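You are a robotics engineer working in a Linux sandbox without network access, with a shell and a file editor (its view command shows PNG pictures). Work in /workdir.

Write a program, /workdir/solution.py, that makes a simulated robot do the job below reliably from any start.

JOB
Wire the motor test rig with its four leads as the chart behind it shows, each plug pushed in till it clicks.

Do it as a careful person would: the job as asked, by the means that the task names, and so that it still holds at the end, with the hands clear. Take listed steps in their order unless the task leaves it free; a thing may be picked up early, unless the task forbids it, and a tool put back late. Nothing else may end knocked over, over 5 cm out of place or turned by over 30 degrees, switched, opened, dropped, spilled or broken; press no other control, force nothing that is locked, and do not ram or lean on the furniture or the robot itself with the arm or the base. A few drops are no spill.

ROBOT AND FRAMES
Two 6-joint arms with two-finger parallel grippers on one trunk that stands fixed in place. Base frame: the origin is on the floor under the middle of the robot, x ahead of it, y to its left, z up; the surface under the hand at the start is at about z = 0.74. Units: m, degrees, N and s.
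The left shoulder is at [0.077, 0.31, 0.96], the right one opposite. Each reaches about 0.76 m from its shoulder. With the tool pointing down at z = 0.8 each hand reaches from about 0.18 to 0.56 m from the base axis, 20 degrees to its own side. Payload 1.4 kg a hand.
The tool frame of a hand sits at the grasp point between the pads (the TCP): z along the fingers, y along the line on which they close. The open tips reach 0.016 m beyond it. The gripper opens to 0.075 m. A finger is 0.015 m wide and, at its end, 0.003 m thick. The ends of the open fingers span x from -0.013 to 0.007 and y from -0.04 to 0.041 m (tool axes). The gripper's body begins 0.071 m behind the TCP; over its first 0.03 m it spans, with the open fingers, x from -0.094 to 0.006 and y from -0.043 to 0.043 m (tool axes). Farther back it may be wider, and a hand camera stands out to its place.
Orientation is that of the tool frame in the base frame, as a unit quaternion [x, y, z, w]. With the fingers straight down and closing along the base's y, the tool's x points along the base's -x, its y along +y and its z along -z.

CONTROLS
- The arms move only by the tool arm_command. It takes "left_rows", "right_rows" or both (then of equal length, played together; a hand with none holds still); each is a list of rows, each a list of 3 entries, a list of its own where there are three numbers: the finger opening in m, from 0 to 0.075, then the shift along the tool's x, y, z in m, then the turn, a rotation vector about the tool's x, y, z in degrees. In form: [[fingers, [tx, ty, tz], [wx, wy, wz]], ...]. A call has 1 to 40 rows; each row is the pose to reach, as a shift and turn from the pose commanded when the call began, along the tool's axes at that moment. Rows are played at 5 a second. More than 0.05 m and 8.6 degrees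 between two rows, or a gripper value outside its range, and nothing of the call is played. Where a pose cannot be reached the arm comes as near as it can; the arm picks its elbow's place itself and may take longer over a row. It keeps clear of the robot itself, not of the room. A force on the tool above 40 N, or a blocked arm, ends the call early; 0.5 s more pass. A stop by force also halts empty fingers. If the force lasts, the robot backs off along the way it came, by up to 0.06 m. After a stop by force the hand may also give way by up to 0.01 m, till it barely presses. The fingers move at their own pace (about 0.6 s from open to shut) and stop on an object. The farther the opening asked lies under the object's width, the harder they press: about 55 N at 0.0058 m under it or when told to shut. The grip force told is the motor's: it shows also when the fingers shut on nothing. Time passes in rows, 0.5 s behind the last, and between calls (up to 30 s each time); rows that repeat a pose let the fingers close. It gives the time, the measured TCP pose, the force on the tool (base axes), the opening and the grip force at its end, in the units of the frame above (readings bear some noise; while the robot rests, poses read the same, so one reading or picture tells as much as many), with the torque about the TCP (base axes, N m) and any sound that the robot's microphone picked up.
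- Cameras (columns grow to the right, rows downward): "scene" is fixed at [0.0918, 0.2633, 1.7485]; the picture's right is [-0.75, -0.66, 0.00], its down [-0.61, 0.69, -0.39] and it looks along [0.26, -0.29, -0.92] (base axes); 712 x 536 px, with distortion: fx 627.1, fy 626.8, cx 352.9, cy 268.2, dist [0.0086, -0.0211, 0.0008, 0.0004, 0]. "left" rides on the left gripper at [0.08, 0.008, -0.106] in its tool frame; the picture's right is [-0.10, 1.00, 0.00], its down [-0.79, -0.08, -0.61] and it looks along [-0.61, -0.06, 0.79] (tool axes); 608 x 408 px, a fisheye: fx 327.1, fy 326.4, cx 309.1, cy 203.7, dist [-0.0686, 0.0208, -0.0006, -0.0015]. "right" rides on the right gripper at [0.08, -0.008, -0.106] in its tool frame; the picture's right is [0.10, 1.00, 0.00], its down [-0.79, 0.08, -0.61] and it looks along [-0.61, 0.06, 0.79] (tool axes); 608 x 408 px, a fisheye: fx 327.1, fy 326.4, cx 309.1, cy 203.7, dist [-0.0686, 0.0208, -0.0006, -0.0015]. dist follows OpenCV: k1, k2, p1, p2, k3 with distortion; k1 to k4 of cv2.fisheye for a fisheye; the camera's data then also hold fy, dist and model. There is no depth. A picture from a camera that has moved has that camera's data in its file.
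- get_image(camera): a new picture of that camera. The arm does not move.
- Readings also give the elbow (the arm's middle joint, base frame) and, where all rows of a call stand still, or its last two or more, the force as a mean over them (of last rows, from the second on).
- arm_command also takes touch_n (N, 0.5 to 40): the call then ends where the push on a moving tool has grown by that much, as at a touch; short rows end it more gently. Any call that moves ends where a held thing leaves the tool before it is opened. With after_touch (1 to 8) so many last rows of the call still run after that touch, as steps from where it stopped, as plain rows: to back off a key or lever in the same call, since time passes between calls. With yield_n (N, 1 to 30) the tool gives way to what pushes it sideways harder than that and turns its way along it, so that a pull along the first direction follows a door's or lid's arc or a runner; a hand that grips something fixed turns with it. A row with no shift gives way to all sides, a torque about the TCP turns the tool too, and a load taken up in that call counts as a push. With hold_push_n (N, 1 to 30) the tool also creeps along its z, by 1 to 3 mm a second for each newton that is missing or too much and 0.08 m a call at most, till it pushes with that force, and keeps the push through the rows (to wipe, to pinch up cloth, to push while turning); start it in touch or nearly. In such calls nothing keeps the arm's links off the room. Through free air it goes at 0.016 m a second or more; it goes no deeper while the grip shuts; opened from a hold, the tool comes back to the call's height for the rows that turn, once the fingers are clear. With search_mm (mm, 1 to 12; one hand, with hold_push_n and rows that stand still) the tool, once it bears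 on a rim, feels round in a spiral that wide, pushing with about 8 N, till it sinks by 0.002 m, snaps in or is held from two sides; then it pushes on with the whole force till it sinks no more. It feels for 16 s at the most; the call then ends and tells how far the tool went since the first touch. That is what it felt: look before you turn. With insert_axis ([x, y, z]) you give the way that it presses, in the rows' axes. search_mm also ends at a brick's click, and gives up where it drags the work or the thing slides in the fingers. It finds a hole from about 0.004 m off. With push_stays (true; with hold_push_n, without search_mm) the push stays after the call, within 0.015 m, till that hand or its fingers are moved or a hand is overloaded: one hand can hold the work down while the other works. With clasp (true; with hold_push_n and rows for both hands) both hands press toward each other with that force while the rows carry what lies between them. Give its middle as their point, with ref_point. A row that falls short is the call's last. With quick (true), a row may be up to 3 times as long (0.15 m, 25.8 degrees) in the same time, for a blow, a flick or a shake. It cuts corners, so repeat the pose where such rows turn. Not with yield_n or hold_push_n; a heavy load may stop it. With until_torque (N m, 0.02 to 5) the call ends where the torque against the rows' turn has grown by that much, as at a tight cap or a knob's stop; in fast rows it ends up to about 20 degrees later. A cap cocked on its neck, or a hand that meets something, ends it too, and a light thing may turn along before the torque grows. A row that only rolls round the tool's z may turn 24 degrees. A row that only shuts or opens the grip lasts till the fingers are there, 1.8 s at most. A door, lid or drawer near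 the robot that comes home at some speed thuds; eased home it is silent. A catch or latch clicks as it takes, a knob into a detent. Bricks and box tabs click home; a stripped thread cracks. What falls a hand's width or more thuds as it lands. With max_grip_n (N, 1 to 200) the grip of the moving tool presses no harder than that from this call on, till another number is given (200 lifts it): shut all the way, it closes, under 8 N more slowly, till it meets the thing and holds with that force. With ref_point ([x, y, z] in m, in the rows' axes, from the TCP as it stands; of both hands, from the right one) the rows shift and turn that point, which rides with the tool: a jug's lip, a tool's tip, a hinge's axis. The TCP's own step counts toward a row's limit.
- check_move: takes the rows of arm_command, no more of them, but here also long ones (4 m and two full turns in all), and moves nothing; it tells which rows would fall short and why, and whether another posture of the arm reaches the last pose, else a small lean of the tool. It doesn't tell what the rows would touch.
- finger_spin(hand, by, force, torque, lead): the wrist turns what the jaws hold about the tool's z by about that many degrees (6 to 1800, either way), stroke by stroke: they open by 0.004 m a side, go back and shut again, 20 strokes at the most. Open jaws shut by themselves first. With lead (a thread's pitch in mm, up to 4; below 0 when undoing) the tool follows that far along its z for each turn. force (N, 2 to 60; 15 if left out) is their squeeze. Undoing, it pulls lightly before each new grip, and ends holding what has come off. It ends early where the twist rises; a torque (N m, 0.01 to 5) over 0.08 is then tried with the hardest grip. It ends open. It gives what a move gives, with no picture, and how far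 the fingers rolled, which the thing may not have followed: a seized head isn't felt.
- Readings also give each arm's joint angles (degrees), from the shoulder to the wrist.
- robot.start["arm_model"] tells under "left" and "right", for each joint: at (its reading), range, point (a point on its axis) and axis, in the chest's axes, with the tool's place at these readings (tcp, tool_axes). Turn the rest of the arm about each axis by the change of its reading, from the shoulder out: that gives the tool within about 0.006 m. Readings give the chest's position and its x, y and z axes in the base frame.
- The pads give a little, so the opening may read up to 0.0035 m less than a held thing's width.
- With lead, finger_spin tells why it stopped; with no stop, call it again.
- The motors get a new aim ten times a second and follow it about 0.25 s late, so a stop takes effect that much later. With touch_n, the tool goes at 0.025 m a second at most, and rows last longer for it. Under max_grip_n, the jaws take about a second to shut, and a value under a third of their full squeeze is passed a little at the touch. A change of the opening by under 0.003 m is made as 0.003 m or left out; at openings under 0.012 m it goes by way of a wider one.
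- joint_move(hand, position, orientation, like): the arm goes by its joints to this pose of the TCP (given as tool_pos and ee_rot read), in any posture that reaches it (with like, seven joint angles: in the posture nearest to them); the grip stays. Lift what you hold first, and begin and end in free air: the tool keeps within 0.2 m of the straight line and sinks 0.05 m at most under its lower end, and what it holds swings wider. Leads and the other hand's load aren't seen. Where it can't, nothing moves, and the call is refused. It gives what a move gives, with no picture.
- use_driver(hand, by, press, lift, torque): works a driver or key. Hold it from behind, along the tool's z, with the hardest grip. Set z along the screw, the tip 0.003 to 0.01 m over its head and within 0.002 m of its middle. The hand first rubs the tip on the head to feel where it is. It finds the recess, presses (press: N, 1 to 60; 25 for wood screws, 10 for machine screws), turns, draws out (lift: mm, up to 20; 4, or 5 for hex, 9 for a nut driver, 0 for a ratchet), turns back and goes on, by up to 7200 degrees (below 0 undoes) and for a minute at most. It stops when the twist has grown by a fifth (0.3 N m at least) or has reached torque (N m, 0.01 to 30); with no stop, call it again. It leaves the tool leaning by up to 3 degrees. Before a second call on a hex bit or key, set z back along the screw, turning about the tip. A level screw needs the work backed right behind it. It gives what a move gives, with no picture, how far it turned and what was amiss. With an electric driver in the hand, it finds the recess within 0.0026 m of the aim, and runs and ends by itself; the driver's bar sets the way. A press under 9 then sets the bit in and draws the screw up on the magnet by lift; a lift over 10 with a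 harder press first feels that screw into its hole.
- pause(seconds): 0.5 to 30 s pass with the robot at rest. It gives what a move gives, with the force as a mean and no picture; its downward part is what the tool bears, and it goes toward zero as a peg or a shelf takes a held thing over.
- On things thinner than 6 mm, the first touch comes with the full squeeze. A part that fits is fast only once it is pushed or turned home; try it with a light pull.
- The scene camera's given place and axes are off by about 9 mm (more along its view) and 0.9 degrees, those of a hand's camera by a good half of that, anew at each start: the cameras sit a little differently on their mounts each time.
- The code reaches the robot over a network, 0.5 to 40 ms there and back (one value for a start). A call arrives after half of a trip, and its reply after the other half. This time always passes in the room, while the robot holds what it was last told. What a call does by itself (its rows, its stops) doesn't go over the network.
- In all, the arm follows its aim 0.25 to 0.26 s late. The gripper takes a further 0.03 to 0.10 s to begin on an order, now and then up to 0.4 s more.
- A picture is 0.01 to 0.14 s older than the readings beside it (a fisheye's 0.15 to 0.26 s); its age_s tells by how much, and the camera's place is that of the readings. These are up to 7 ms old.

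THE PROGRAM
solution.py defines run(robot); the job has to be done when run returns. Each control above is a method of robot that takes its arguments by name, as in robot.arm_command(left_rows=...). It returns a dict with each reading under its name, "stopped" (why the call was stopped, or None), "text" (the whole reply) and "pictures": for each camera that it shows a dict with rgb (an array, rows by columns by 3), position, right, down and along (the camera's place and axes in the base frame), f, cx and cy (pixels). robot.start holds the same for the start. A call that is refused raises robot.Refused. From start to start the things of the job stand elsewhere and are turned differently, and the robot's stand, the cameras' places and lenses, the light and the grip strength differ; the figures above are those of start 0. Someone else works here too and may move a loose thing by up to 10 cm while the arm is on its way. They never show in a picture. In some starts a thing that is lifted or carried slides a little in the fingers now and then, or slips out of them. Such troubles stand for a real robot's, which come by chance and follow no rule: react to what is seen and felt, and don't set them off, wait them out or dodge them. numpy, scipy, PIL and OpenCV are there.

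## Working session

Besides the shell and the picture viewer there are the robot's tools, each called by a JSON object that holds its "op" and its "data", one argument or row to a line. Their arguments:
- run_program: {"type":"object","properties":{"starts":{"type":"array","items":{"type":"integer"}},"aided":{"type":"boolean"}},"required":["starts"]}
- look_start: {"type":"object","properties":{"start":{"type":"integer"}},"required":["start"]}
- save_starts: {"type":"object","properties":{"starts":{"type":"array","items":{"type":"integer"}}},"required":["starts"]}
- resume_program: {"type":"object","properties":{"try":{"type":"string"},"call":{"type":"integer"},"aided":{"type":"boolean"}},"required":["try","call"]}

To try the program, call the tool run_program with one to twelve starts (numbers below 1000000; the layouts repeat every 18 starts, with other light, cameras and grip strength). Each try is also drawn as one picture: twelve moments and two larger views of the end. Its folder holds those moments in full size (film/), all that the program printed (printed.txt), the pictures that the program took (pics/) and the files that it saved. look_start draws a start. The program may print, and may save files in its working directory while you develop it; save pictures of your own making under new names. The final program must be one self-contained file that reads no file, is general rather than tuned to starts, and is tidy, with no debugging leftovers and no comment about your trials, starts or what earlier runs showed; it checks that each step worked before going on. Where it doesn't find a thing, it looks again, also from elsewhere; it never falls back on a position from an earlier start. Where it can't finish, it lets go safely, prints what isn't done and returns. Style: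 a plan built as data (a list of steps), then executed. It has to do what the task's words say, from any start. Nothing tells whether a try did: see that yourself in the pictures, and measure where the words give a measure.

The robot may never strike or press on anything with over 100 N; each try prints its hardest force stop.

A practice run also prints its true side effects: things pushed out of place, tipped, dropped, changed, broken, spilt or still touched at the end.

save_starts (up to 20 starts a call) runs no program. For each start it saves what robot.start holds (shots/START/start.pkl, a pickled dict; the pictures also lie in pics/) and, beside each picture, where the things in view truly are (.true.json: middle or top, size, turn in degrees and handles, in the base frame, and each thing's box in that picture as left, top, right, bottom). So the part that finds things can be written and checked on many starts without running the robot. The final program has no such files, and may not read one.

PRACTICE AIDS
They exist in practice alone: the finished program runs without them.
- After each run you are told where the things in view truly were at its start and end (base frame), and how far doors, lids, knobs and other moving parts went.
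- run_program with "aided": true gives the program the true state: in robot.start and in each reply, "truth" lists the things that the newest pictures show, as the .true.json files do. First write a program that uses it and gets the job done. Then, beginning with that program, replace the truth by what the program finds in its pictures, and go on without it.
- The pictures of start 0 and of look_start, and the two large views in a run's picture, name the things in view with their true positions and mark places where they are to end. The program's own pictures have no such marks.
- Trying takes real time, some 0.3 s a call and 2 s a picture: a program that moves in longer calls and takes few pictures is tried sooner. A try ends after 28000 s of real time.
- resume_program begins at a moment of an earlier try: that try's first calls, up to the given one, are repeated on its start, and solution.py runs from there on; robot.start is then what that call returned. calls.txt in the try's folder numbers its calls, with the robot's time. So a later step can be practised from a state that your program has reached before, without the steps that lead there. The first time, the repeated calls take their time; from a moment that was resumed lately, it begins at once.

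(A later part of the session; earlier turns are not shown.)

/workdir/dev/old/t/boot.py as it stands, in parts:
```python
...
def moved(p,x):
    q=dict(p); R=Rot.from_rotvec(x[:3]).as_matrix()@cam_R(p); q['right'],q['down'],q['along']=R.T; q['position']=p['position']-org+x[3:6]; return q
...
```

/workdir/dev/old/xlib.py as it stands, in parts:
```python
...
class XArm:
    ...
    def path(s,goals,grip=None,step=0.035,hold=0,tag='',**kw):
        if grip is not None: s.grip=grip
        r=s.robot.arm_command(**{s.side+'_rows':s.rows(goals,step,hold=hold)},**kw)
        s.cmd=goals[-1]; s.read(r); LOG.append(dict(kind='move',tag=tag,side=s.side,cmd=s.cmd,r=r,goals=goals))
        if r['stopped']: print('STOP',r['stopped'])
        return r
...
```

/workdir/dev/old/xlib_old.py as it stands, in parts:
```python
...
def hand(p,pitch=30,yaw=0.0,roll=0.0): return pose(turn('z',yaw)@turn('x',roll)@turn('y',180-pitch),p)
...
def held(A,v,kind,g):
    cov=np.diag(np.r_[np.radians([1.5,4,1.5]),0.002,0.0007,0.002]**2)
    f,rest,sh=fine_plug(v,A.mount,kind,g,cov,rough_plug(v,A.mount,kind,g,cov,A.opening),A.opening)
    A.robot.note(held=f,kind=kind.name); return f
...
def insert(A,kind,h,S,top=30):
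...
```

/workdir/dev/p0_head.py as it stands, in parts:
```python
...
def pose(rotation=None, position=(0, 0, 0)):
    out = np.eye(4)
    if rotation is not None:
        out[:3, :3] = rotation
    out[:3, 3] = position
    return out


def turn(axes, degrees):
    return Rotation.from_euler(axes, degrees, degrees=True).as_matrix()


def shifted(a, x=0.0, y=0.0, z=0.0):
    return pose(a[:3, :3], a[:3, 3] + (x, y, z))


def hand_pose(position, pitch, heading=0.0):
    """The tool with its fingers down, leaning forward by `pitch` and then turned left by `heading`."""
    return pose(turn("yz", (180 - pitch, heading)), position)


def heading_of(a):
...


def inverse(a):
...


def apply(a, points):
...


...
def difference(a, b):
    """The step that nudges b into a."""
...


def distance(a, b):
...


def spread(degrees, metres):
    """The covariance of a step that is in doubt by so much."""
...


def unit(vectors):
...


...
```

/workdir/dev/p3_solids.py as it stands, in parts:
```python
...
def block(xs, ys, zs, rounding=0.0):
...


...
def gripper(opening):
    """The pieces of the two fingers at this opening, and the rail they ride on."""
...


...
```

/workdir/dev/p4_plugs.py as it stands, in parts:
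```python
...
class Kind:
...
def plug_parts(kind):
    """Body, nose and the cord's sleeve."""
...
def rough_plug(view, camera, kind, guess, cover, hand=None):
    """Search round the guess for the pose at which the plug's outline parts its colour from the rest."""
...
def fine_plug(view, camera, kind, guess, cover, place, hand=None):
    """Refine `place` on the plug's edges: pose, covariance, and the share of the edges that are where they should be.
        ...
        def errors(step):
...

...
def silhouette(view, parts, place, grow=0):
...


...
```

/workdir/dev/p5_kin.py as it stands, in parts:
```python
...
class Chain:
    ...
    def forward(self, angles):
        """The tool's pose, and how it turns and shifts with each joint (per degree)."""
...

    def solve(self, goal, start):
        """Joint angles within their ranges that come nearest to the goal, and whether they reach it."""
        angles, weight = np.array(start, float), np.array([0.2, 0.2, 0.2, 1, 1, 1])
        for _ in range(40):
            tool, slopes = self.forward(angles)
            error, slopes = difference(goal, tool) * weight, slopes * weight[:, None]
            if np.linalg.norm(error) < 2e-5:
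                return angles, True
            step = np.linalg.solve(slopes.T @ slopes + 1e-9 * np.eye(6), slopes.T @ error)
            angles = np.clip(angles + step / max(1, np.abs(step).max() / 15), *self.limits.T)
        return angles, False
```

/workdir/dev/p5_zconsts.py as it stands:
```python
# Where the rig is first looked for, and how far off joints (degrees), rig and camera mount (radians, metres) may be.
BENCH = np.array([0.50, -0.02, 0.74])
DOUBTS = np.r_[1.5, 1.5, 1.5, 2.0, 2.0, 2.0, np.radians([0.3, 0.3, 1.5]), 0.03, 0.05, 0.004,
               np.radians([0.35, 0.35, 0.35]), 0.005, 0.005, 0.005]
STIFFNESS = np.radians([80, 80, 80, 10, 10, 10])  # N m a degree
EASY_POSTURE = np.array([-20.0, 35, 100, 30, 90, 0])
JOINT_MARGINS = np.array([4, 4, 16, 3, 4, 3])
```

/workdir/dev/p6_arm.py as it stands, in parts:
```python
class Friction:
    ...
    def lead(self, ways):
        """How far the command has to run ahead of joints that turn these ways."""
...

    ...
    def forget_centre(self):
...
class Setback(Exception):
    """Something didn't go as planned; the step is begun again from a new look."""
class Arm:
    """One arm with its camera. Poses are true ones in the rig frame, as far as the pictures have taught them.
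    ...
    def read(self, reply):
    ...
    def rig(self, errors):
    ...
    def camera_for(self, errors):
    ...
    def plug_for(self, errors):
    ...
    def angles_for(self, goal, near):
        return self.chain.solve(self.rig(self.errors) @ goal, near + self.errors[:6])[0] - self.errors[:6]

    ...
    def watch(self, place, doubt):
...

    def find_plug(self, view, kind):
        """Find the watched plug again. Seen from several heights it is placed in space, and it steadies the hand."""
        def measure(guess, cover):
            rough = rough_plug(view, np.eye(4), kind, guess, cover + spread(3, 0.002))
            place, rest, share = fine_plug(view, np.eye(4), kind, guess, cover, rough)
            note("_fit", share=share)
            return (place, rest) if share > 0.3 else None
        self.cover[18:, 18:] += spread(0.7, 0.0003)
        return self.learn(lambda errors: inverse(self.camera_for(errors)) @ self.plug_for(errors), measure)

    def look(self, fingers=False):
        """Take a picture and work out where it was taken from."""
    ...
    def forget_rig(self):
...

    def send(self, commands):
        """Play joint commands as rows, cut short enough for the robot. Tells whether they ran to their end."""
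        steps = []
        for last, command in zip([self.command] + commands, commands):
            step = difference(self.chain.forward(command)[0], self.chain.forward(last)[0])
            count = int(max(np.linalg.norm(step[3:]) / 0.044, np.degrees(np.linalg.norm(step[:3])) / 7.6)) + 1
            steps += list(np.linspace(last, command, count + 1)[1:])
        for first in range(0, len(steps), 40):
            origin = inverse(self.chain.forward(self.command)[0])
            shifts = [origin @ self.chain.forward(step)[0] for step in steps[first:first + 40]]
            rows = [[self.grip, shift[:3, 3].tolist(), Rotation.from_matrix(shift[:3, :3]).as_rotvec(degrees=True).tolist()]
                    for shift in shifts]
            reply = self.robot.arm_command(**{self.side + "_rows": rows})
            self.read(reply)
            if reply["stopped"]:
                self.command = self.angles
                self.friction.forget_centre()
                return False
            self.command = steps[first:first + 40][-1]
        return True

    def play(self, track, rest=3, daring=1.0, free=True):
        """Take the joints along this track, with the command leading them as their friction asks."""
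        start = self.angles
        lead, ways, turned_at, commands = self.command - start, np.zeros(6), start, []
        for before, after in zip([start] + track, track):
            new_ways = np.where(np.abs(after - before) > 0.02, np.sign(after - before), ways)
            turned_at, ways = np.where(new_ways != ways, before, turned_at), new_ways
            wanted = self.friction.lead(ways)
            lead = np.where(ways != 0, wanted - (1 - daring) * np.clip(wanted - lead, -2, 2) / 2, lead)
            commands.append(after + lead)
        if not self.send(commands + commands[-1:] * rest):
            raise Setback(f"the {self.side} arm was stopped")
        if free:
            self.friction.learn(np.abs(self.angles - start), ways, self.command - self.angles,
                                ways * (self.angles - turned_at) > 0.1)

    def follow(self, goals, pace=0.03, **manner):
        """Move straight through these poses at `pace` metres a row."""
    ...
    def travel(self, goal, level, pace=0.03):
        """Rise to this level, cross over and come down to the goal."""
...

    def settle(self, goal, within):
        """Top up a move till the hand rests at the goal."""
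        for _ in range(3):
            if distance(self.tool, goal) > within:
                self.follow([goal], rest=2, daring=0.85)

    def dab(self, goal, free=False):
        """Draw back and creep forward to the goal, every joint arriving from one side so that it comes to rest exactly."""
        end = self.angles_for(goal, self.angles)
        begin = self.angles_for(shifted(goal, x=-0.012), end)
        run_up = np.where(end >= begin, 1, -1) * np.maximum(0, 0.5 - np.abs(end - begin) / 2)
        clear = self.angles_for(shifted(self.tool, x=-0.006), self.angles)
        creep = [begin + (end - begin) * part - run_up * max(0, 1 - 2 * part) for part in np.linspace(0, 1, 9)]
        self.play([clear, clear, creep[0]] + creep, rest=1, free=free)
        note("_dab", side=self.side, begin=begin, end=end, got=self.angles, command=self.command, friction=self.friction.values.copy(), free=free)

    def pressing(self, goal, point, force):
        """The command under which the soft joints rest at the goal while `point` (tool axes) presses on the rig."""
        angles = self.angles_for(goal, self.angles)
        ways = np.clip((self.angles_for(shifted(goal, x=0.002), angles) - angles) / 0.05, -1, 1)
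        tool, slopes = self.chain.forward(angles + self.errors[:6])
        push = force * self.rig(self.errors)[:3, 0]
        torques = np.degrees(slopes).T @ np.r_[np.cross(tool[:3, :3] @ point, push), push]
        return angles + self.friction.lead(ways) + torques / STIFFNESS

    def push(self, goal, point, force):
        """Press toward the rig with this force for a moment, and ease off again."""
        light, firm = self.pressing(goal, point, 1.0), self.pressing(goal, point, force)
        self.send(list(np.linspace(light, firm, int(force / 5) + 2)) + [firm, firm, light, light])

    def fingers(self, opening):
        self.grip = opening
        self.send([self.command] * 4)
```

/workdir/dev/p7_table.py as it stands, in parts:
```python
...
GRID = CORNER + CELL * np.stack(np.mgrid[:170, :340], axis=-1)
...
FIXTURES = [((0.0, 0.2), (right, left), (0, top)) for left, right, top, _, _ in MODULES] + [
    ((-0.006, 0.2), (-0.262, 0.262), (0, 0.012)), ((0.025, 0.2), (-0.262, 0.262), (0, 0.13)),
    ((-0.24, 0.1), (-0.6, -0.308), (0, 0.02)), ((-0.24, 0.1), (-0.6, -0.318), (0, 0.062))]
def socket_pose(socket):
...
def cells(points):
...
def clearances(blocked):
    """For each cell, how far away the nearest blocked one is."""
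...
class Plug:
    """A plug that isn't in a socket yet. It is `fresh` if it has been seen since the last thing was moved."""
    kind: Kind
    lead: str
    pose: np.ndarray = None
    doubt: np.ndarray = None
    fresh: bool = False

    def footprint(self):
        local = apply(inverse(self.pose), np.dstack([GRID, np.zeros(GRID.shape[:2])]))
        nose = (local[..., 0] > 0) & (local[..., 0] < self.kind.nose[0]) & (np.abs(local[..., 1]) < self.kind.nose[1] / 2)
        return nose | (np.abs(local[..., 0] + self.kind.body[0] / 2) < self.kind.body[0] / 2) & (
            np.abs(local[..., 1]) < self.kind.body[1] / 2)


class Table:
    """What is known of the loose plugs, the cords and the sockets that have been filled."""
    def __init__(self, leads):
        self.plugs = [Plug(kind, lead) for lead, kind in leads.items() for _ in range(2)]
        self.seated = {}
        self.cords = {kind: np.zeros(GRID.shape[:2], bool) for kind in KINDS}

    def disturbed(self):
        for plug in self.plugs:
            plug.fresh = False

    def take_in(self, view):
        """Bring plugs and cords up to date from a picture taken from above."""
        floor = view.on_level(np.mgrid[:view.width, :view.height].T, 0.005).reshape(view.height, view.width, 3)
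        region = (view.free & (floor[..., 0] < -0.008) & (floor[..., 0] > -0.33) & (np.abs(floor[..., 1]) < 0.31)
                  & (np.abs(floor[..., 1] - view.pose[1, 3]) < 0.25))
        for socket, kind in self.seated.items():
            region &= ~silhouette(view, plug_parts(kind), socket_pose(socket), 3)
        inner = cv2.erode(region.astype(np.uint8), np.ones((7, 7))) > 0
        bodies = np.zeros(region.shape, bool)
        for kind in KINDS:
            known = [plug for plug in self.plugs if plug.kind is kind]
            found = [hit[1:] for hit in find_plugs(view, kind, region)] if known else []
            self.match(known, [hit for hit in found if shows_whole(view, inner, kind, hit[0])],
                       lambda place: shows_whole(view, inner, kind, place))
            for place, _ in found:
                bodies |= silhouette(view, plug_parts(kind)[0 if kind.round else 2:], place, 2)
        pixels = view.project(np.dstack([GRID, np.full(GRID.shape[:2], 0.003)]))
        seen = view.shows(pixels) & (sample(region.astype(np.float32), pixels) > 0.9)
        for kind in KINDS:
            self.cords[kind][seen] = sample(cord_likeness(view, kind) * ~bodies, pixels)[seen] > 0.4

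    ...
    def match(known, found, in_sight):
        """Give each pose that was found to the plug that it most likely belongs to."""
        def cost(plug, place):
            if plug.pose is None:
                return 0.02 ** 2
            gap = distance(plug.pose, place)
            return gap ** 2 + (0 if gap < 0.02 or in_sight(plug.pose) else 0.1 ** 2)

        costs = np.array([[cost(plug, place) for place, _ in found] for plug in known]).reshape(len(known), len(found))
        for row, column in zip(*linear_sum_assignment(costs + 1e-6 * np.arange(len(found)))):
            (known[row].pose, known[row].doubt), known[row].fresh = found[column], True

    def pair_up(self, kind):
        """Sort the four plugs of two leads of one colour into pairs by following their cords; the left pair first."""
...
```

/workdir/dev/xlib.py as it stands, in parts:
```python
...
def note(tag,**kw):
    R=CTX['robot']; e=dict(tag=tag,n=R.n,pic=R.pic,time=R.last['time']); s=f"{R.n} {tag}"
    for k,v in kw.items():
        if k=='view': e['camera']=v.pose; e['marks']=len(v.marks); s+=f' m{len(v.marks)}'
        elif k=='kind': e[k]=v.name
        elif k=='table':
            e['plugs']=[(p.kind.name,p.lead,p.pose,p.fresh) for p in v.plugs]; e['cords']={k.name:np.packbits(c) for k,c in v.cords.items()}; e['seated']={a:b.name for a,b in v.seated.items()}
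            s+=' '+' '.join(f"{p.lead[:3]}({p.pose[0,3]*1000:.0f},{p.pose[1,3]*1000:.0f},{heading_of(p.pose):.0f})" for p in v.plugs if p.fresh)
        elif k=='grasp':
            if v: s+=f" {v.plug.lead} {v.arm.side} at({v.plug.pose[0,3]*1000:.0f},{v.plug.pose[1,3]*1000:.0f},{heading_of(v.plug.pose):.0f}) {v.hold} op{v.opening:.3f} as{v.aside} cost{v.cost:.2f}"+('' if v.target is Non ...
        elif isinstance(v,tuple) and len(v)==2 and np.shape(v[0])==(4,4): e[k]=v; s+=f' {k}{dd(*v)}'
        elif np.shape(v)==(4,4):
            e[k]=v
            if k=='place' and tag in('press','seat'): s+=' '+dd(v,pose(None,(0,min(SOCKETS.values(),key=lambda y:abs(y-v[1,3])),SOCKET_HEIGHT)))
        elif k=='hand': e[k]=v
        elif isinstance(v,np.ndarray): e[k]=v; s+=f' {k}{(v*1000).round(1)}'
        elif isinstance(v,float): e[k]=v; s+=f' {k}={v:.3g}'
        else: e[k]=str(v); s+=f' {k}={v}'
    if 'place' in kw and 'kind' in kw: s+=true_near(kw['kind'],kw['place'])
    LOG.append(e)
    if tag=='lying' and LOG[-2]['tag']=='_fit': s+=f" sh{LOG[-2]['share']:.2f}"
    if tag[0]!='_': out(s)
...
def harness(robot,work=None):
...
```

```bash
cd /workdir/dev; python - <<'E'
s=open('p5_kin.py').read()
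a=s.index('    def solve(')
s=s[:a]+'''    def solve(self, goal, start, margins=0.0):
        """Joint angles within their ranges that reach the goal, or else its place rather than its turn; and whether they do."""
        low, high = self.limits[:, 0] + margins, self.limits[:, 1] - margins
        angles, weight = np.clip(start, low, high), np.array([0.04, 0.04, 0.04, 1, 1, 1])
        for _ in range(40):
            tool, slopes = self.forward(angles)
            error, free = difference(goal, tool), np.ones(6, bool)
            if np.abs(error).max() < 3e-5:
                return angles, True
            for _ in range(3):
                weighted = slopes * weight[:, None] * free
                step = np.linalg.solve(weighted.T @ weighted + 1e-10 * np.eye(6), weighted.T @ (error * weight))
                free &= np.where(step > 0, angles < high, angles > low)
            if np.abs(step * free).max() < 1e-4:
                break
            angles = np.clip(angles + step / max(1, np.abs(step).max() / 15), low, high)
        return angles, False


'''
open('p5_kin.py','w').write(s)

s=open('p5_zconsts.py').read()
s=s.replace("JOINT_MARGINS = np.array([4, 4, 16, 3, 4, 3])","# How near to its ends a joint may go at all, and how near before that is awkward.\nJOINT_STOPS, JOINT_MARGINS = np.array([2, 2, 12, 1.5, 2, 1.5]), np.array([4, 4, 16, 3, 4, 3])")
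open('p5_zconsts.py','w').write(s)

s=open('p6_arm.py').read()
s=s.replace("self.chain.solve(self.rig(self.errors) @ goal, near + self.errors[:6])[0] - self.errors[:6]","self.chain.solve(self.rig(self.errors) @ goal, near + self.errors[:6], JOINT_STOPS)[0] - self.errors[:6]")
s=s.replace('''    def find_plug(self, view, kind):
        """Find the watched plug again. Seen from several heights it is placed in space, and it steadies the hand."""''','''    def find_plug(self, view, kind):
        """Find the watched plug again. Seen from several heights it is placed in space, and it steadies the hand."""''')
a=s.index('    def send(self'); b=s.index('    def play(self')
s=s[:a]+'''    def rows_between(self, last, command):
        """Joint commands that lead from one to the other in steps short enough for a row."""
        step = difference(self.chain.forward(command)[0], self.chain.forward(last)[0])
        if np.linalg.norm(step[3:]) < 0.048 and np.degrees(np.linalg.norm(step[:3])) < 8.3:
            return [command]
        middle = (last + command) / 2
        return self.rows_between(last, middle) + self.rows_between(middle, command)

    def send(self, commands):
        """Play joint commands as rows. Tells whether they ran to their end."""
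        steps = [step for pair in zip([self.command] + commands, commands) for step in self.rows_between(*pair)]
        for first in range(0, len(steps), 40):
            origin = inverse(self.chain.forward(self.command)[0])
            shifts = [origin @ self.chain.forward(step)[0] for step in steps[first:first + 40]]
            rows = [[self.grip, shift[:3, 3].tolist(), Rotation.from_matrix(shift[:3, :3]).as_rotvec(degrees=True).tolist()]
                    for shift in shifts]
            try:
                reply = self.robot.arm_command(**{self.side + "_rows": rows})
            except self.robot.Refused as refusal:
                raise Setback(f"a move was refused: {refusal}") from refusal
            self.read(reply)
            if reply["stopped"]:
                self.command = self.angles
                self.friction.forget_centre()
                return False
            self.command = steps[first:first + 40][-1]
        return True

'''+s[b:]
a=s.index('    def settle(self'); b=s.index('    def dab(self')
s=s[:a]+'''    def settle(self, goal, within):
        """Top up a move through free air till the hand rests at the goal or gets no nearer."""
        gap = np.inf
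        while within < distance(self.tool, goal) < 0.8 * gap:
            gap = distance(self.tool, goal)
            self.follow([goal], rest=2, daring=0.85)

'''+s[b:]
a=s.index('    def pressing(self'); b=s.index('    def fingers(self')
s=s[:a]+'''    def pressing(self, goal, point, force):
        """The command under which the soft joints rest at the goal while `point` (tool axes) exerts this force."""
        angles = self.angles_for(goal, self.angles)
        ways = np.clip((self.angles_for(shifted(goal, x=0.002 * np.sign(force[0])), angles) - angles) / 0.05, -1, 1)
        tool, slopes = self.chain.forward(angles + self.errors[:6])
        push = self.rig(self.errors)[:3, :3] @ force
        torques = np.degrees(slopes).T @ np.r_[np.cross(tool[:3, :3] @ point, push), push]
        return angles + self.friction.lead(ways) + torques / STIFFNESS

    def push(self, goal, point, force):
        """Exert this force for a moment, and ease off again."""
        force = np.array(force, float)
        light, firm = self.pressing(goal, point, force / abs(force[0])), self.pressing(goal, point, force)
        self.send(list(np.linspace(light, firm, int(abs(force[0]) / 5) + 2)) + [firm, firm, light, light])

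'''+s[b:]
open('p6_arm.py','w').write(s)

s=open('p7_table.py').read()
s=s.replace('''            (known[row].pose, known[row].doubt), known[row].fresh = found[column], True
''','''            known[row].update(*found[column])
''')
s=s.replace('''    def footprint(self):''','''    def update(self, place, doubt):
        """Note where the plug has been seen. Half hidden it may seem turned end for end; it hasn't if it lies where it did."""
        middle = (-self.kind.body[0] / 2, 0, 0)
        if self.pose is None or self.pose[:3, 0] @ place[:3, 0] > -0.9 or np.linalg.norm(
                apply(place, middle) - apply(self.pose, middle)) > 0.015:
            self.pose, self.doubt = place, doubt
        self.fresh = True

    def footprint(self):''')
s=s.replace('''        self.seated = {}
''','''        self.seated = {}  # the plug in each socket
''')
s=s.replace('''        for socket, kind in self.seated.items():
            region &= ~silhouette(view, plug_parts(kind), socket_pose(socket), 3)''','''        for plug in self.seated.values():
            region &= ~silhouette(view, plug_parts(plug.kind), plug.pose, 3)''')
s=s.replace('''    def disturbed(self):''','''    def seat(self, plug, socket):
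        self.plugs.remove(plug)
        self.seated[socket], plug.pose = plug, socket_pose(socket)

    def unseat(self, socket):
        self.plugs.append(self.seated.pop(socket))

    def other_end(self, plug):
        return next(other for other in [*self.plugs, *self.seated.values()] if other.lead == plug.lead and other is not plug)

    def disturbed(self):''')
s=s.replace('''"""A plug that isn't in a socket yet. It is `fresh` if it has been seen since the last thing was moved."""''','''"""One end of a lead. It is `fresh` if it has been seen since the last thing was moved."""''')
open('p7_table.py','w').write(s)
E
cat > p8_grasps.py <<'E'
# ---------------------------------------------------------------- choosing how to take a plug

@dataclass(frozen=True)
class Hold:
    """A way to take a lying plug: the hand's lean, its place along the plug, and whether it faces the cord."""
    pitch: float
    along: float
    price: float
    backward: bool = False

    @property
    def on_body(self):
        return self.along > -0.03

    def width(self, kind):
        return kind.body[1] if self.on_body else 0.008

    def tool(self, kind, place, aside=0.0):
        """The tool at a plug in this place: upright, and with its fingertips no lower than the plug's underside."""
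        lean, dip = np.radians(self.pitch), np.clip(np.degrees(-place[2, 0]), -5, 10)
        middle = apply(place, (self.along, 0, 0))
        middle[2] = max(middle[2] - kind.body[2] / 2, -0.0008)
        height = 0.0014 + FINGER[0][0] * np.cos(lean) + FINGER_BACK * np.sin(lean)
        return (pose(turn("yz", (dip, heading_of(place))), middle)
                @ hand_pose((0, aside, height), self.pitch, 180 * self.backward))


PLUGGING_HOLDS = [Hold(38, -0.0238, 0.0), Hold(44, -0.0245, 0.05), Hold(32, -0.0228, 0.08)]
CARRYING_HOLDS = [Hold(25, -0.020, 0.0), Hold(0, -0.015, 0.02), Hold(0, -0.013, 0.06, True),
                  Hold(25, -0.044, 0.15), Hold(0, -0.043, 0.15), Hold(0, -0.038, 0.2, True)]
# How much wider than the plug the fingers open, and how far off its middle they come down.
STRADDLES = [(0.020, 0), (0.013, 0), (0.008, 0), (0.014, 0.0035), (0.014, -0.0035)]
NEARLY_SHUT = 0.004
CAMERA_HOUSING = ((0.062, 0.108), (-0.026, 0.026), (-0.135, -0.092))
# Where a springy cord lets a plug lie still beside the lead's other end: how far aside, how far behind, turned how far away.
RESTING = [(0.14, 0.075, 43), (0.155, 0.087, 50), (0.17, 0.098, 56), (0.185, 0.11, 62), (0.2, 0.12, 68)]
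DETOUR, CROSSING, RETRY, HOPELESS = 0.9, 0.5, 0.4, 3.5


@dataclass
class Grasp:
    plug: Plug
    arm: Arm
    hold: Hold
    aside: float
    opening: float
    cost: float
    entry: float = None  # how far aside the fingers come down shut, to brush cords away; None if they come down open
    target: np.ndarray = None  # where the plug is to be laid down; None if it goes straight into its socket

    def tool(self, place):
        return self.hold.tool(self.plug.kind, place, self.aside)


@lru_cache(None)
def hand_points(opening):
    """Points along the edges of the fingers, their rail and the camera, in tool axes."""
    ends = np.concatenate([part.ends for part in gripper(opening) + [block(*CAMERA_HOUSING)]])
    return np.concatenate([np.linspace(a, b, 7) for a, b in ends])


def risk(clearance):
    return np.exp(-clearance / 0.002)


class Surroundings:
    """How much room there is round one plug: to the other plugs, to the cords and to all that stands higher."""

    def __init__(self, table, plug):
        self.kind = plug.kind
        others = [other.footprint() for other in table.plugs if other is not plug and other.pose is not None]
        self.plugs = clearances(np.any(others + [np.zeros(GRID.shape[:2], bool)], axis=0))
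        self.cords = clearances(np.any(list(table.cords.values()), axis=0))
        strange = np.any([cords for kind, cords in table.cords.items() if kind is not plug.kind], axis=0)
        local = apply(inverse(plug.pose), np.dstack([GRID, np.zeros(GRID.shape[:2])]))
        self.strangers = clearances(strange | table.cords[plug.kind] & (np.abs(local[..., 1]) > 0.009))
        self.boxes = np.array(FIXTURES + [
            ((-0.055, 0), other.pose[1, 3] + np.array([-0.5, 0.5]) * other.kind.body[1], (0, SOCKET_HEIGHT + 0.006))
            for other in table.seated.values()])

    def headroom(self, points):
        return np.maximum(self.boxes[..., 0] - points[:, None], points[:, None] - self.boxes[..., 1]).max(-1).min()

    def grasp_risk(self, place, hold, extra, aside):
        """The risk of fingers that come down like this hitting something, or of a cord getting between them."""
        tool = hold.tool(self.kind, place, aside)
        points = apply(tool, hand_points(round(hold.width(self.kind) + extra, 4)))
        low = points[points[:, 2] < tool[2, 3] - 0.005]
        local = apply(inverse(place), low)
        inside = 0.006 if hold.on_body else 0.009
        swept = [apply(place, local * (1, part, 1))[np.abs(local[:, 1] * part) > inside] for part in (1, 0.75, 0.5)]
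        cords = self.cords[cells(np.concatenate(swept))].min(initial=1.0)
        return (risk(extra / 2 - abs(aside)) + risk(self.plugs[cells(low)].min()) + 0.4 * risk(cords)
                + 2 * risk(self.headroom(points) - 0.001))

    def best_straddle(self, place, hold):
        cost, extra, aside = min((self.grasp_risk(place, hold, *straddle), *straddle) for straddle in STRADDLES)
        return cost + hold.price, hold.width(self.kind) + extra, aside

    def best_entry(self, grasp):
        """Where shut fingers can come down between the cords that pass over or beside the plug; None if there are none."""
        place = grasp.plug.pose

        def room(aside):
            line = apply(place, [(grasp.hold.along + along, aside, 0) for along in np.arange(-0.016, 0.007, 0.002)])
            return self.strangers[cells(line)].min()

        def cost(aside):
            points = apply(grasp.hold.tool(self.kind, shifted(place, z=0.013), aside), hand_points(NEARLY_SHUT))
            return 10 * abs(aside) + np.exp(-room(aside) / 0.005) + 2 * risk(self.headroom(points))

        if room(grasp.aside) > grasp.opening / 2 + 0.005:
            return None
        return min(np.arange(-0.024, 0.025, 0.003), key=cost)

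    def crowding(self, place):
        patch = np.array([(x, y, 0) for x in np.arange(-0.036, 0.013, 0.004) for y in np.arange(-0.02, 0.021, 0.004)])
        index = cells(apply(place, patch))
        return risk(self.plugs[index].min()) + risk(self.cords[index]).mean() ** 0.5


def plugging_grasps(arms, around, plug, place, socket):
    """The ways to take a plug that lies at `place` such that the same arm can put it into the socket."""
    for hold in PLUGGING_HOLDS:
        cost, opening, aside = around.best_straddle(place, hold)
        for arm in arms:
            strains = [arm.strain(hold.tool(plug.kind, where)) for where in (place, socket_pose(socket))]
            if max(strains) < 1:
                yield Grasp(plug, arm, hold, aside, opening, cost + sum(strains))


def resting_places(plug, other_end):
    """Poses on the table in which a plug stays when it is let go, and what speaks against each."""
    level = pose(turn("z", heading_of(other_end.pose)), other_end.pose[:3, 3] * (1, 1, 0))
    natural = np.sign(apply(inverse(level), plug.pose[:3, 3])[1])
    for (aside, behind, away), side, slack in product(RESTING, (1, -1), (0, -0.015, 0.015)):
        place = level @ pose(turn("z", side * away), (slack - behind, side * aside, plug.kind.body[2] / 2))
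        if -0.26 < place[0, 3] < -0.05 and abs(place[1, 3]) < 0.26:
            yield place, CROSSING * (side != natural) + 5 * abs(slack)


def carrying_grasps(arms, around, plug, other_end, socket):
    """The ways to take a plug and lay it where it can be taken for its socket."""
    spots = []
    for place, cost in resting_places(plug, other_end):
        onward = min((grasp.cost for grasp in plugging_grasps(arms, around, plug, place, socket)), default=np.inf)
        spots.append((cost + onward + around.crowding(place) + distance(place, plug.pose), place))
    spots.sort(key=lambda spot: spot[0])
    for hold, arm in product(CARRYING_HOLDS, arms):
        strain = arm.strain(hold.tool(plug.kind, plug.pose))
        if strain < 1:
            cost, opening, aside = around.best_straddle(plug.pose, hold)
            for onward, place in spots:
                if arm.strain(hold.tool(plug.kind, place)) < 0.5:
                    yield Grasp(plug, arm, hold, aside, opening, DETOUR + cost + strain + 0.5 * onward, target=place)
                    break


def choose_grasp(arms, table, plugs, socket, failed):
    """The best way to bring one of these plugs to the socket, or at least nearer to it.

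    Of two loose ends the one nearer to the socket leads the way, so that the other trails without the cord looping.
    """
    def price(grasp):
        other_end = table.other_end(grasp.plug)
        behind = other_end in table.plugs and (
            abs(grasp.plug.pose[1, 3] - SOCKETS[socket]) > abs(other_end.pose[1, 3] - SOCKETS[socket]) + 0.02)
        return grasp.cost + CROSSING * behind + RETRY * sum(
            (plug is grasp.plug) * (1 + (hold == grasp.hold)) / 2 for plug, hold in failed
            if (hold in PLUGGING_HOLDS) == (grasp.target is None))

    rooms = {plug: Surroundings(table, plug) for plug in plugs}
    grasps = [grasp for plug in plugs for grasp in plugging_grasps(arms, rooms[plug], plug, plug.pose, socket)]
    if min(map(price, grasps), default=np.inf) > DETOUR:
        grasps += [grasp for plug in plugs
                   for grasp in carrying_grasps(arms, rooms[plug], plug, table.other_end(plug), socket)]
    grasp = min((grasp for grasp in grasps if grasp.cost < HOPELESS), key=price, default=None)
    return grasp and replace(grasp, entry=rooms[grasp.plug].best_entry(grasp))


E
cat > p9_job.py <<'E'
# ---------------------------------------------------------------- handling a plug

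EMPTY_LEVEL, CARRY_LEVEL = 0.115, 0.095
WIDE_OPEN = 0.07
PROBE_FORCE, SEATING_FORCES = 15, (24, 27, 30, 30, 32, 32)
# Where round the socket's seen middle the nose is tried, as y and z.
SEEK = 0.0008 * np.array([(0, 0), (0, 0), (0, -1), (0, 1), (1, 0), (-1, 0), (0, 0), (0, -2), (0, 2), (1, -1), (-1, 1),
                          (1, 1), (-1, -1)])


class Handling:
    """One plug's way from the table into a socket, or to a better place on the table."""

    def __init__(self, grasp):
        self.grasp, self.arm, self.plug, self.kind = grasp, grasp.arm, grasp.plug, grasp.plug.kind
        self.taken = self.held = None  # the plug's pose in the tool frame: as it was gripped, and as last seen

    @property
    def place(self):
        return self.arm.tool @ self.held

    def tool_for(self, place):
        return place @ inverse(self.held)

    def see_lying(self):
        view = self.arm.look()
        found, before = self.arm.find_plug(view, self.kind), self.plug.pose
        self.plug.pose = self.arm.plug_for(self.arm.errors)
        note("lying", view=view, camera=self.arm.camera_for(self.arm.errors), kind=self.kind, place=self.plug.pose, moved=(self.plug.pose, before), tool=(self.arm.tool, self.grasp.tool(self.plug.pose)))
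        return found

    def see_held(self):
        """Find the plug between the fingers. A picture says little about its distance, which is taken as it was."""
        self.check_grip()
        view, mount = self.arm.look(), self.arm.mount
        ray = unit(self.taken[:3, 3] - mount[:3, 3])
        across, cover = np.eye(3) - np.outer(ray, ray), spread((1.5, 5, 1.5), (0.003, 0.0007, 0.003))
        cover[3:, 3:] = across @ cover[3:, 3:] @ across + 0.0003 ** 2 * np.outer(ray, ray)
        rough = rough_plug(view, mount, self.kind, self.taken, cover, self.arm.opening)
        self.held, _, share = fine_plug(view, mount, self.kind, self.taken, cover, rough, self.arm.opening)
        note("held", view=view, kind=self.kind, place=self.place, share=share, moved=(self.place, self.arm.tool @ self.taken), hand=self.arm.opening, held=self.held, mount=mount)
        if share < 0.3:
            raise Setback("the plug doesn't sit well in the fingers")

    def check_grip(self):
        if not -0.0036 < self.arm.opening - self.grasp.hold.width(self.kind) < 0.0015:
            raise Setback("the fingers don't hold the plug as they should")

    def above(self, height, aside=None):
        aside = self.grasp.aside if aside is None else aside
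        return shifted(self.grasp.hold.tool(self.kind, self.plug.pose, aside), z=height)

    def approach(self):
        """Bring the open fingers just over the plug, brushing aside any cord that hangs there."""
        arm, grasp = self.arm, self.grasp
        arm.grip = grasp.opening
        arm.travel(self.above(0.07), EMPTY_LEVEL)
        arm.watch(self.plug.pose, self.plug.doubt + spread(2, 0.0015))
        if not self.see_lying() and grasp.entry is None:
            raise Setback("the plug isn't where it was seen")
        if grasp.entry is None:
            arm.follow([self.above(0.016)], pace=0.014)
        else:
            arm.grip = NEARLY_SHUT
            arm.follow([self.above(0.06, grasp.entry)] * 3 + [self.above(0.014, grasp.entry)], pace=0.012, rest=1)
            arm.follow([self.above(0.014)], pace=0.005, rest=1)
            arm.fingers(grasp.opening)
        arm.settle(self.above(0.015), 0.002)
        if not self.see_lying():
            raise Setback("the plug isn't where it was seen")

    def straddle(self):
        """Lower the fingers on both sides of the plug."""
        arm, aim = self.arm, np.zeros(3)
        for tolerance in (0.0025, 0.0035, 0.005):
            arm.follow([shifted(self.above(0), *aim)], pace=0.006, free=False)
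            self.see_lying()
            miss = arm.tool[:3, 3] - self.above(0)[:3, 3]
            if max(abs(miss @ self.plug.pose[:3, 0]), miss[2]) < tolerance:
                return
            aim -= 0.7 * np.clip(miss, -0.003, 0.003)
            arm.follow([shifted(arm.tool, z=0.016), shifted(self.above(0.018), *aim)], pace=0.01, rest=2)
        raise Setback("something keeps the fingers from getting down beside the plug")

    def take(self):
        arm, hold = self.arm, self.grasp.hold
        self.approach()
        self.straddle()
        middle = apply(inverse(arm.tool) @ self.plug.pose, (hold.along, 0, 0)) * (1, 0, 1)
        along = unit(self.plug.pose[:3, 0] @ arm.tool[:3, :3] * (1, 0, 1))
        across = np.array([0, -1 if hold.backward else 1, 0])
        self.taken = self.held = pose(np.c_[along, across, np.cross(along, across)], middle - hold.along * along)
        arm.fingers(0.0)
        note("grip", opening=arm.opening)
        self.check_grip()

    def lift(self):
        """Draw the plug up and back, out from under whatever lies across its nose."""
        arm, back = self.arm, -0.022 * self.plug.pose[:2, 0]
        arm.follow([shifted(arm.tool, z=0.006), shifted(arm.tool, *back, 0.018), shifted(arm.tool, *back, 0.035)], pace=0.012)
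        self.check_grip()

    def lay_down(self, place):
        self.arm.travel(shifted(self.tool_for(place), z=0.02), CARRY_LEVEL - 0.03, 0.02)
        self.check_grip()
        self.arm.look()
        self.arm.follow([self.tool_for(place)], pace=0.008, free=False)
        self.plug.pose = self.place
        self.let_go(0.03)

    def let_go(self, room=0.013):
        self.arm.fingers(max(self.grasp.hold.width(self.kind) + room, self.arm.grip))
        self.held = None
        self.arm.follow([shifted(self.arm.tool, x=-0.006, z=0.05)], pace=0.015, rest=1)

    def carry(self, place):
        """The farther the way, the higher it leads, so that the trailing end hops over what lies between."""
        goal = self.tool_for(place)
        self.arm.travel(goal, np.clip(CARRY_RISE * distance(goal, self.arm.tool), CARRY_LEVEL, 0.22), 0.02)

    def plug_in(self, socket):
        """Feel for the socket with light dabs of the nose, then push the plug in till it clicks."""
        arm, nose = self.arm, self.kind.nose[0]
        mouth = shifted(socket_pose(socket), x=-nose)
        self.carry(shifted(mouth, x=-0.022))
        self.see_held()
        arm.dab(self.tool_for(shifted(mouth, x=-0.007)), free=True)
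        self.see_held()
        aim = -0.5 * self.miss(socket)
        note("dry", at=(self.place, mouth))
        for offset in SEEK:
            for _ in range(4):
                arm.dab(self.tool_for(shifted(mouth, 0.002, *(aim + offset))))
                self.check_grip()
                view = arm.look()
                miss = self.miss(socket) - offset
                note("dab", at=(self.place, mouth), offset=offset, miss=miss, view=view, kind=self.kind, place=self.place, hand=arm.opening)
                aim -= 0.6 * np.clip(miss, -0.002, 0.002)
                if np.abs(miss).max() < 0.0009:
                    break
            touched = self.place[0, 3]
            if self.press((PROBE_FORCE, 0, 0)):
                return
            if self.place[0, 3] > min(touched + 0.0015, 0.003 - nose):
                if self.push_home(socket):
                    return
                self.press((-12, 0, 0))
            else:
                self.touches_face()
            arm.follow([shifted(arm.tool, x=min(0, -0.014 - nose - self.place[0, 3]))], pace=0.005, free=False)
            self.see_held()
        raise Setback(f"the plug didn't go into {socket}")

    def miss(self, socket):
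        return (apply(self.place, (self.kind.nose[0], 0, 0)) - socket_pose(socket)[:3, 3])[1:]

    def push_home(self, socket):
        """Push ever harder on a plug whose nose is in the socket, leaning against any drift that would jam it."""
        lean = np.zeros(2)
        for force in SEATING_FORCES:
            lean = np.clip(lean - 2000 * (self.miss(socket) - (0, 0.0004)), -8, 8)
            if self.press((force, *lean)):
                return True
        return False

    def press(self, force):
        """Push on the plug where it is; tells whether it clicked."""
        tip = apply(self.place, (self.kind.nose[0], 0, 0))
        heard = len(self.arm.heard)
        self.arm.push(self.tool_for(pose(None, tip + (0.002 - self.kind.nose[0], 0, 0))), self.held[:3, 3], force)
        self.check_grip()
        view = self.arm.look()
        note("press", force=np.round(force).astype(int).tolist(), heard=self.arm.heard[heard:], place=self.place, view=view, kind=self.kind, hand=self.arm.opening)
        return any(sound in self.arm.heard[heard:] for sound in ("snap", "click"))

    def touches_face(self):
        """The nose rests on the rig's front: that tells how far the plug is from the camera."""
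        ray = unit(self.held[:3, 3] - self.arm.mount[:3, 3])
        gap = np.clip(-self.kind.nose[0] - self.place[0, 3], -0.001, 0.004)
        self.taken = pose(self.taken[:3, :3], self.taken[:3, 3] + ray * gap)

    def give_up(self, origin):
        """Put back where it was taken whatever the hand still holds, and lift the hand clear."""
        arm = self.arm
        if self.held is not None and arm.opening > 0.004 and arm.tool[2, 3] > 0.03:
            arm.follow([shifted(arm.tool, x=min(0, -0.05 - arm.tool[0, 3]))], pace=0.01, free=False)
            self.lay_down(origin)
        else:
            self.let_go()


# ---------------------------------------------------------------- the job

CARRY_RISE = 0.6
LEADS = {"motor lead": BLACK, "supply lead": RED, "signal lead": BLUE, "power lead": RED}
CHART = [("motor lead", "DRIVER MOTOR"), ("motor lead", "STAND IN"), ("supply lead", "SUPPLY OUT"), ("supply lead", "METER IN"),
         ("signal lead", "THROTTLE OUT"), ("signal lead", "DRIVER SIGNAL"), ("power lead", "METER OUT"), ("power lead", "DRIVER POWER")]
LOOKOUTS = [(-0.15, 0.0), (-0.22, 0.05), (-0.12, -0.05), (-0.2, -0.1), (-0.2, 0.1)]
ATTEMPTS = 7


class Job:
    def __init__(self, robot):
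        self.left, self.right = self.arms = [Arm(robot, side) for side in ("left", "right")]
        self.table = Table(LEADS)
        self.parked = set()

    def park(self, arm):
        if arm not in self.parked:
            arm.travel(inverse(arm.rig(arm.errors)) @ hand_pose((0.28, 0.45 * arm.outward, 0.99), 0), 0.2, 0.04)
            self.parked.add(arm)

    def call_up(self, arm):
        self.park(self.left if arm is self.right else self.right)
        self.parked.discard(arm)

    @staticmethod
    def lookout(arm, x, y):
        """The nearest pose to this place from which an arm can look down on the table and the rig."""
        places = (hand_pose((x, y + step * arm.outward, 0.23), 0) for step in np.arange(0, 0.5, 0.02))
        return next((place for place in places if arm.strain(place) < 0.5), None)

    def look_down(self, arm, x, y, opening=WIDE_OPEN):
        self.call_up(arm)
        place = self.lookout(arm, x, y)
        if place is None:
            return None
        arm.follow([shifted(arm.tool, z=max(0, EMPTY_LEVEL - arm.tool[2, 3]))], rest=0)
        arm.grip = opening
        arm.travel(place, EMPTY_LEVEL, 0.04)
        view = arm.look(fingers=True)
        arm.knows_rig |= len(view.marks) >= 8
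        if not arm.knows_rig:
            arm.forget_rig()
            return None
        self.table.take_in(view)
        note("survey", view=view, table=self.table)
        return view

    def handiest(self, y):
        return min(self.arms, key=lambda arm: 0.1 * (arm in self.parked) - y * arm.outward)

    def survey(self):
        """Find the rig with both hands' cameras, and all the plugs before it."""
        for x, aside in LOOKOUTS:
            views = [self.look_down(arm, x, aside + 0.13 * arm.outward, NEARLY_SHUT) for arm in (self.right, self.left)]
            if all(views) and all(plug.fresh for plug in self.table.plugs):
                names = [lead for lead, kind in LEADS.items() if kind is RED]
                for name, pair in zip(names, self.table.pair_up(RED)):
                    for plug in pair:
                        plug.lead = name
                return
        raise Setback("not all the plugs were found")

    def find(self, plugs, socket):
        """Those of the plugs that can be seen now, looked for where they should be and then all over the table."""
        other_end = self.table.other_end(plugs[0])
        expected = min((plug.pose[1, 3] for plug in plugs), key=lambda y: abs(y - SOCKETS[socket]))
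        if other_end not in plugs:
            expected = np.clip(expected, other_end.pose[1, 3] - 0.2, other_end.pose[1, 3] + 0.2)
        nearby = [(x, expected + aside) for x, aside in LOOKOUTS[:3]]
        for count, (x, y) in enumerate(nearby + list(product((-0.14, -0.22), (0.17, 0.0, -0.17)))):
            if (all if count < 2 else any)(plug.fresh for plug in plugs):
                break
            y = np.clip(y, -0.22, 0.22)
            self.look_down(self.handiest(y), x, y)
        return [plug for plug in plugs if plug.fresh]

    def connect(self, lead, socket):
        failed = []
        for _ in range(ATTEMPTS):
            if socket in self.table.seated:
                return
            plugs = self.find([plug for plug in self.table.plugs if plug.lead == lead], socket)
            grasp = choose_grasp(self.arms, self.table, plugs, socket, failed)
            note("grasp", grasp=grasp, socket=socket)
            if grasp is None:
                raise Setback(f"no plug of the {lead} could be found or reached")
            self.call_up(grasp.arm)
            self.table.disturbed()
            if not self.handle(grasp, socket):
                failed.append((grasp.plug, grasp.hold))
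        if socket not in self.table.seated:
            raise Setback(f"the {lead} isn't in {socket}")

    def handle(self, grasp, socket):
        """Take a plug and bring it where the grasp is meant to; tells whether that worked."""
        handling = Handling(grasp)
        try:
            handling.take()
            handling.lift()
            if grasp.target is None:
                handling.plug_in(socket)
                self.table.seat(grasp.plug, socket)
                handling.let_go()
            else:
                handling.lay_down(grasp.target)
            return True
        except Setback as setback:
            note("setback", why=setback)
            try:
                handling.give_up(grasp.plug.pose)
            except Setback:
                handling.let_go()
            return False

    def withdraw(self):
        for arm in self.arms:
            self.park(arm)


def run(robot):
    job = Job(robot)
    plan = [(job.survey,)] + [(job.connect, lead, socket) for lead, socket in CHART] + [(job.withdraw,)]
    for action, *details in plan:
        try:
            action(*details)
        except Setback as setback:
            print("Not done:", setback)
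E
python - <<'E'
s=open('/workdir/dev/xlib.py').read()
s=s.replace("e['seated']={a:b.name for a,b in v.seated.items()}","e['seated']={a:b.kind.name for a,b in v.seated.items()}")
s=s.replace("elif k=='kind': e[k]=v.name","elif k=='kind': e[k]=v.name\n        elif k=='camera': e[k]=v")
s=s.replace("{v.hold} op{v.opening:.3f} as{v.aside} cost{v.cost:.2f}\"","H{v.hold.pitch}/{v.hold.along*1000:.0f}{'b'*v.hold.backward} op{v.opening*1000:.0f} as{v.aside*1000:.0f} en{v.entry if v.entry is None else round(v.entry*1000)} c{v.cost:.2f}\"")
open('/workdir/dev/xlib.py','w').write(s)
E
cat > ../solution.py <<'E'
import sys; sys.path.insert(0,'/workdir/dev')
import xlib, lib
def work(robot):
    lib.CHART[:]=[("motor lead","STAND IN"),("motor lead","DRIVER MOTOR")]
    lib.run(robot)
def run(robot): xlib.harness(robot,work)
E
python t1.py "[0,3]"
```

```text
0 [('left', [np.float64(0.12), np.float64(0.2), np.float64(0.06), np.float64(0.2), np.float64(0.0), np.float64(0.2)]), ('right', [np.float64(-0.2), np.float64(-0.06), np.float64(-0.2), np.float64(0.0), np.float64(-0.2), np.float64(0.06)])] [0.2741, 0.4457, 0.9813] [0.2952, -0.1515, 1.0252]
   DRIVER MOTOR 0.0 None
   STAND IN 0.0 None
   SUPPLY OUT 0.1  supply lead left at(-38,95,2) 38 op0.041 as0 cost0.17
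   METER IN 0.1  supply lead right at(-38,95,2) 38 op0.041 as0 cost0.05
   THROTTLE OUT 0.1  signal lead left at(-109,-68,9) 38 op0.032 as0 cost0.09
   DRIVER SIGNAL 0.1  signal lead left at(-109,-68,9) 38 op0.032 as0 cost0.05Traceback (most recent call last):
  File "/workdir/dev/t1.py", line 14, in <module>
    t0=time.time(); v=choose_grasp(job.arms,job.table,[p for p in P if p.lead==lead],socket,[])
                      ~~~~~~~~~~~~^^^^^^^^^^^^^^^^^^^^^^^^^^^^^^^^^^^^^^^^^^^^^^^^^^^^^^^^^^^^^
  File "/workdir/dev/p8_grasps.py", line 174, in choose_grasp
    if min(map(price, grasps), default=np.inf) > DETOUR:
       ~~~^^^^^^^^^^^^^^^^^^^^^^^^^^^^^^^^^^^^
  File "/workdir/dev/p8_grasps.py", line 167, in price
    abs(grasp.plug.pose[1, 3] - SOCKETS[socket]) > abs(other_end.pose[1, 3] - SOCKETS[socket]) + 0.02)
                                                       ~~~~~~~~~~~~~~^^^^^^
TypeError: 'NoneType' object is not subscriptable
```

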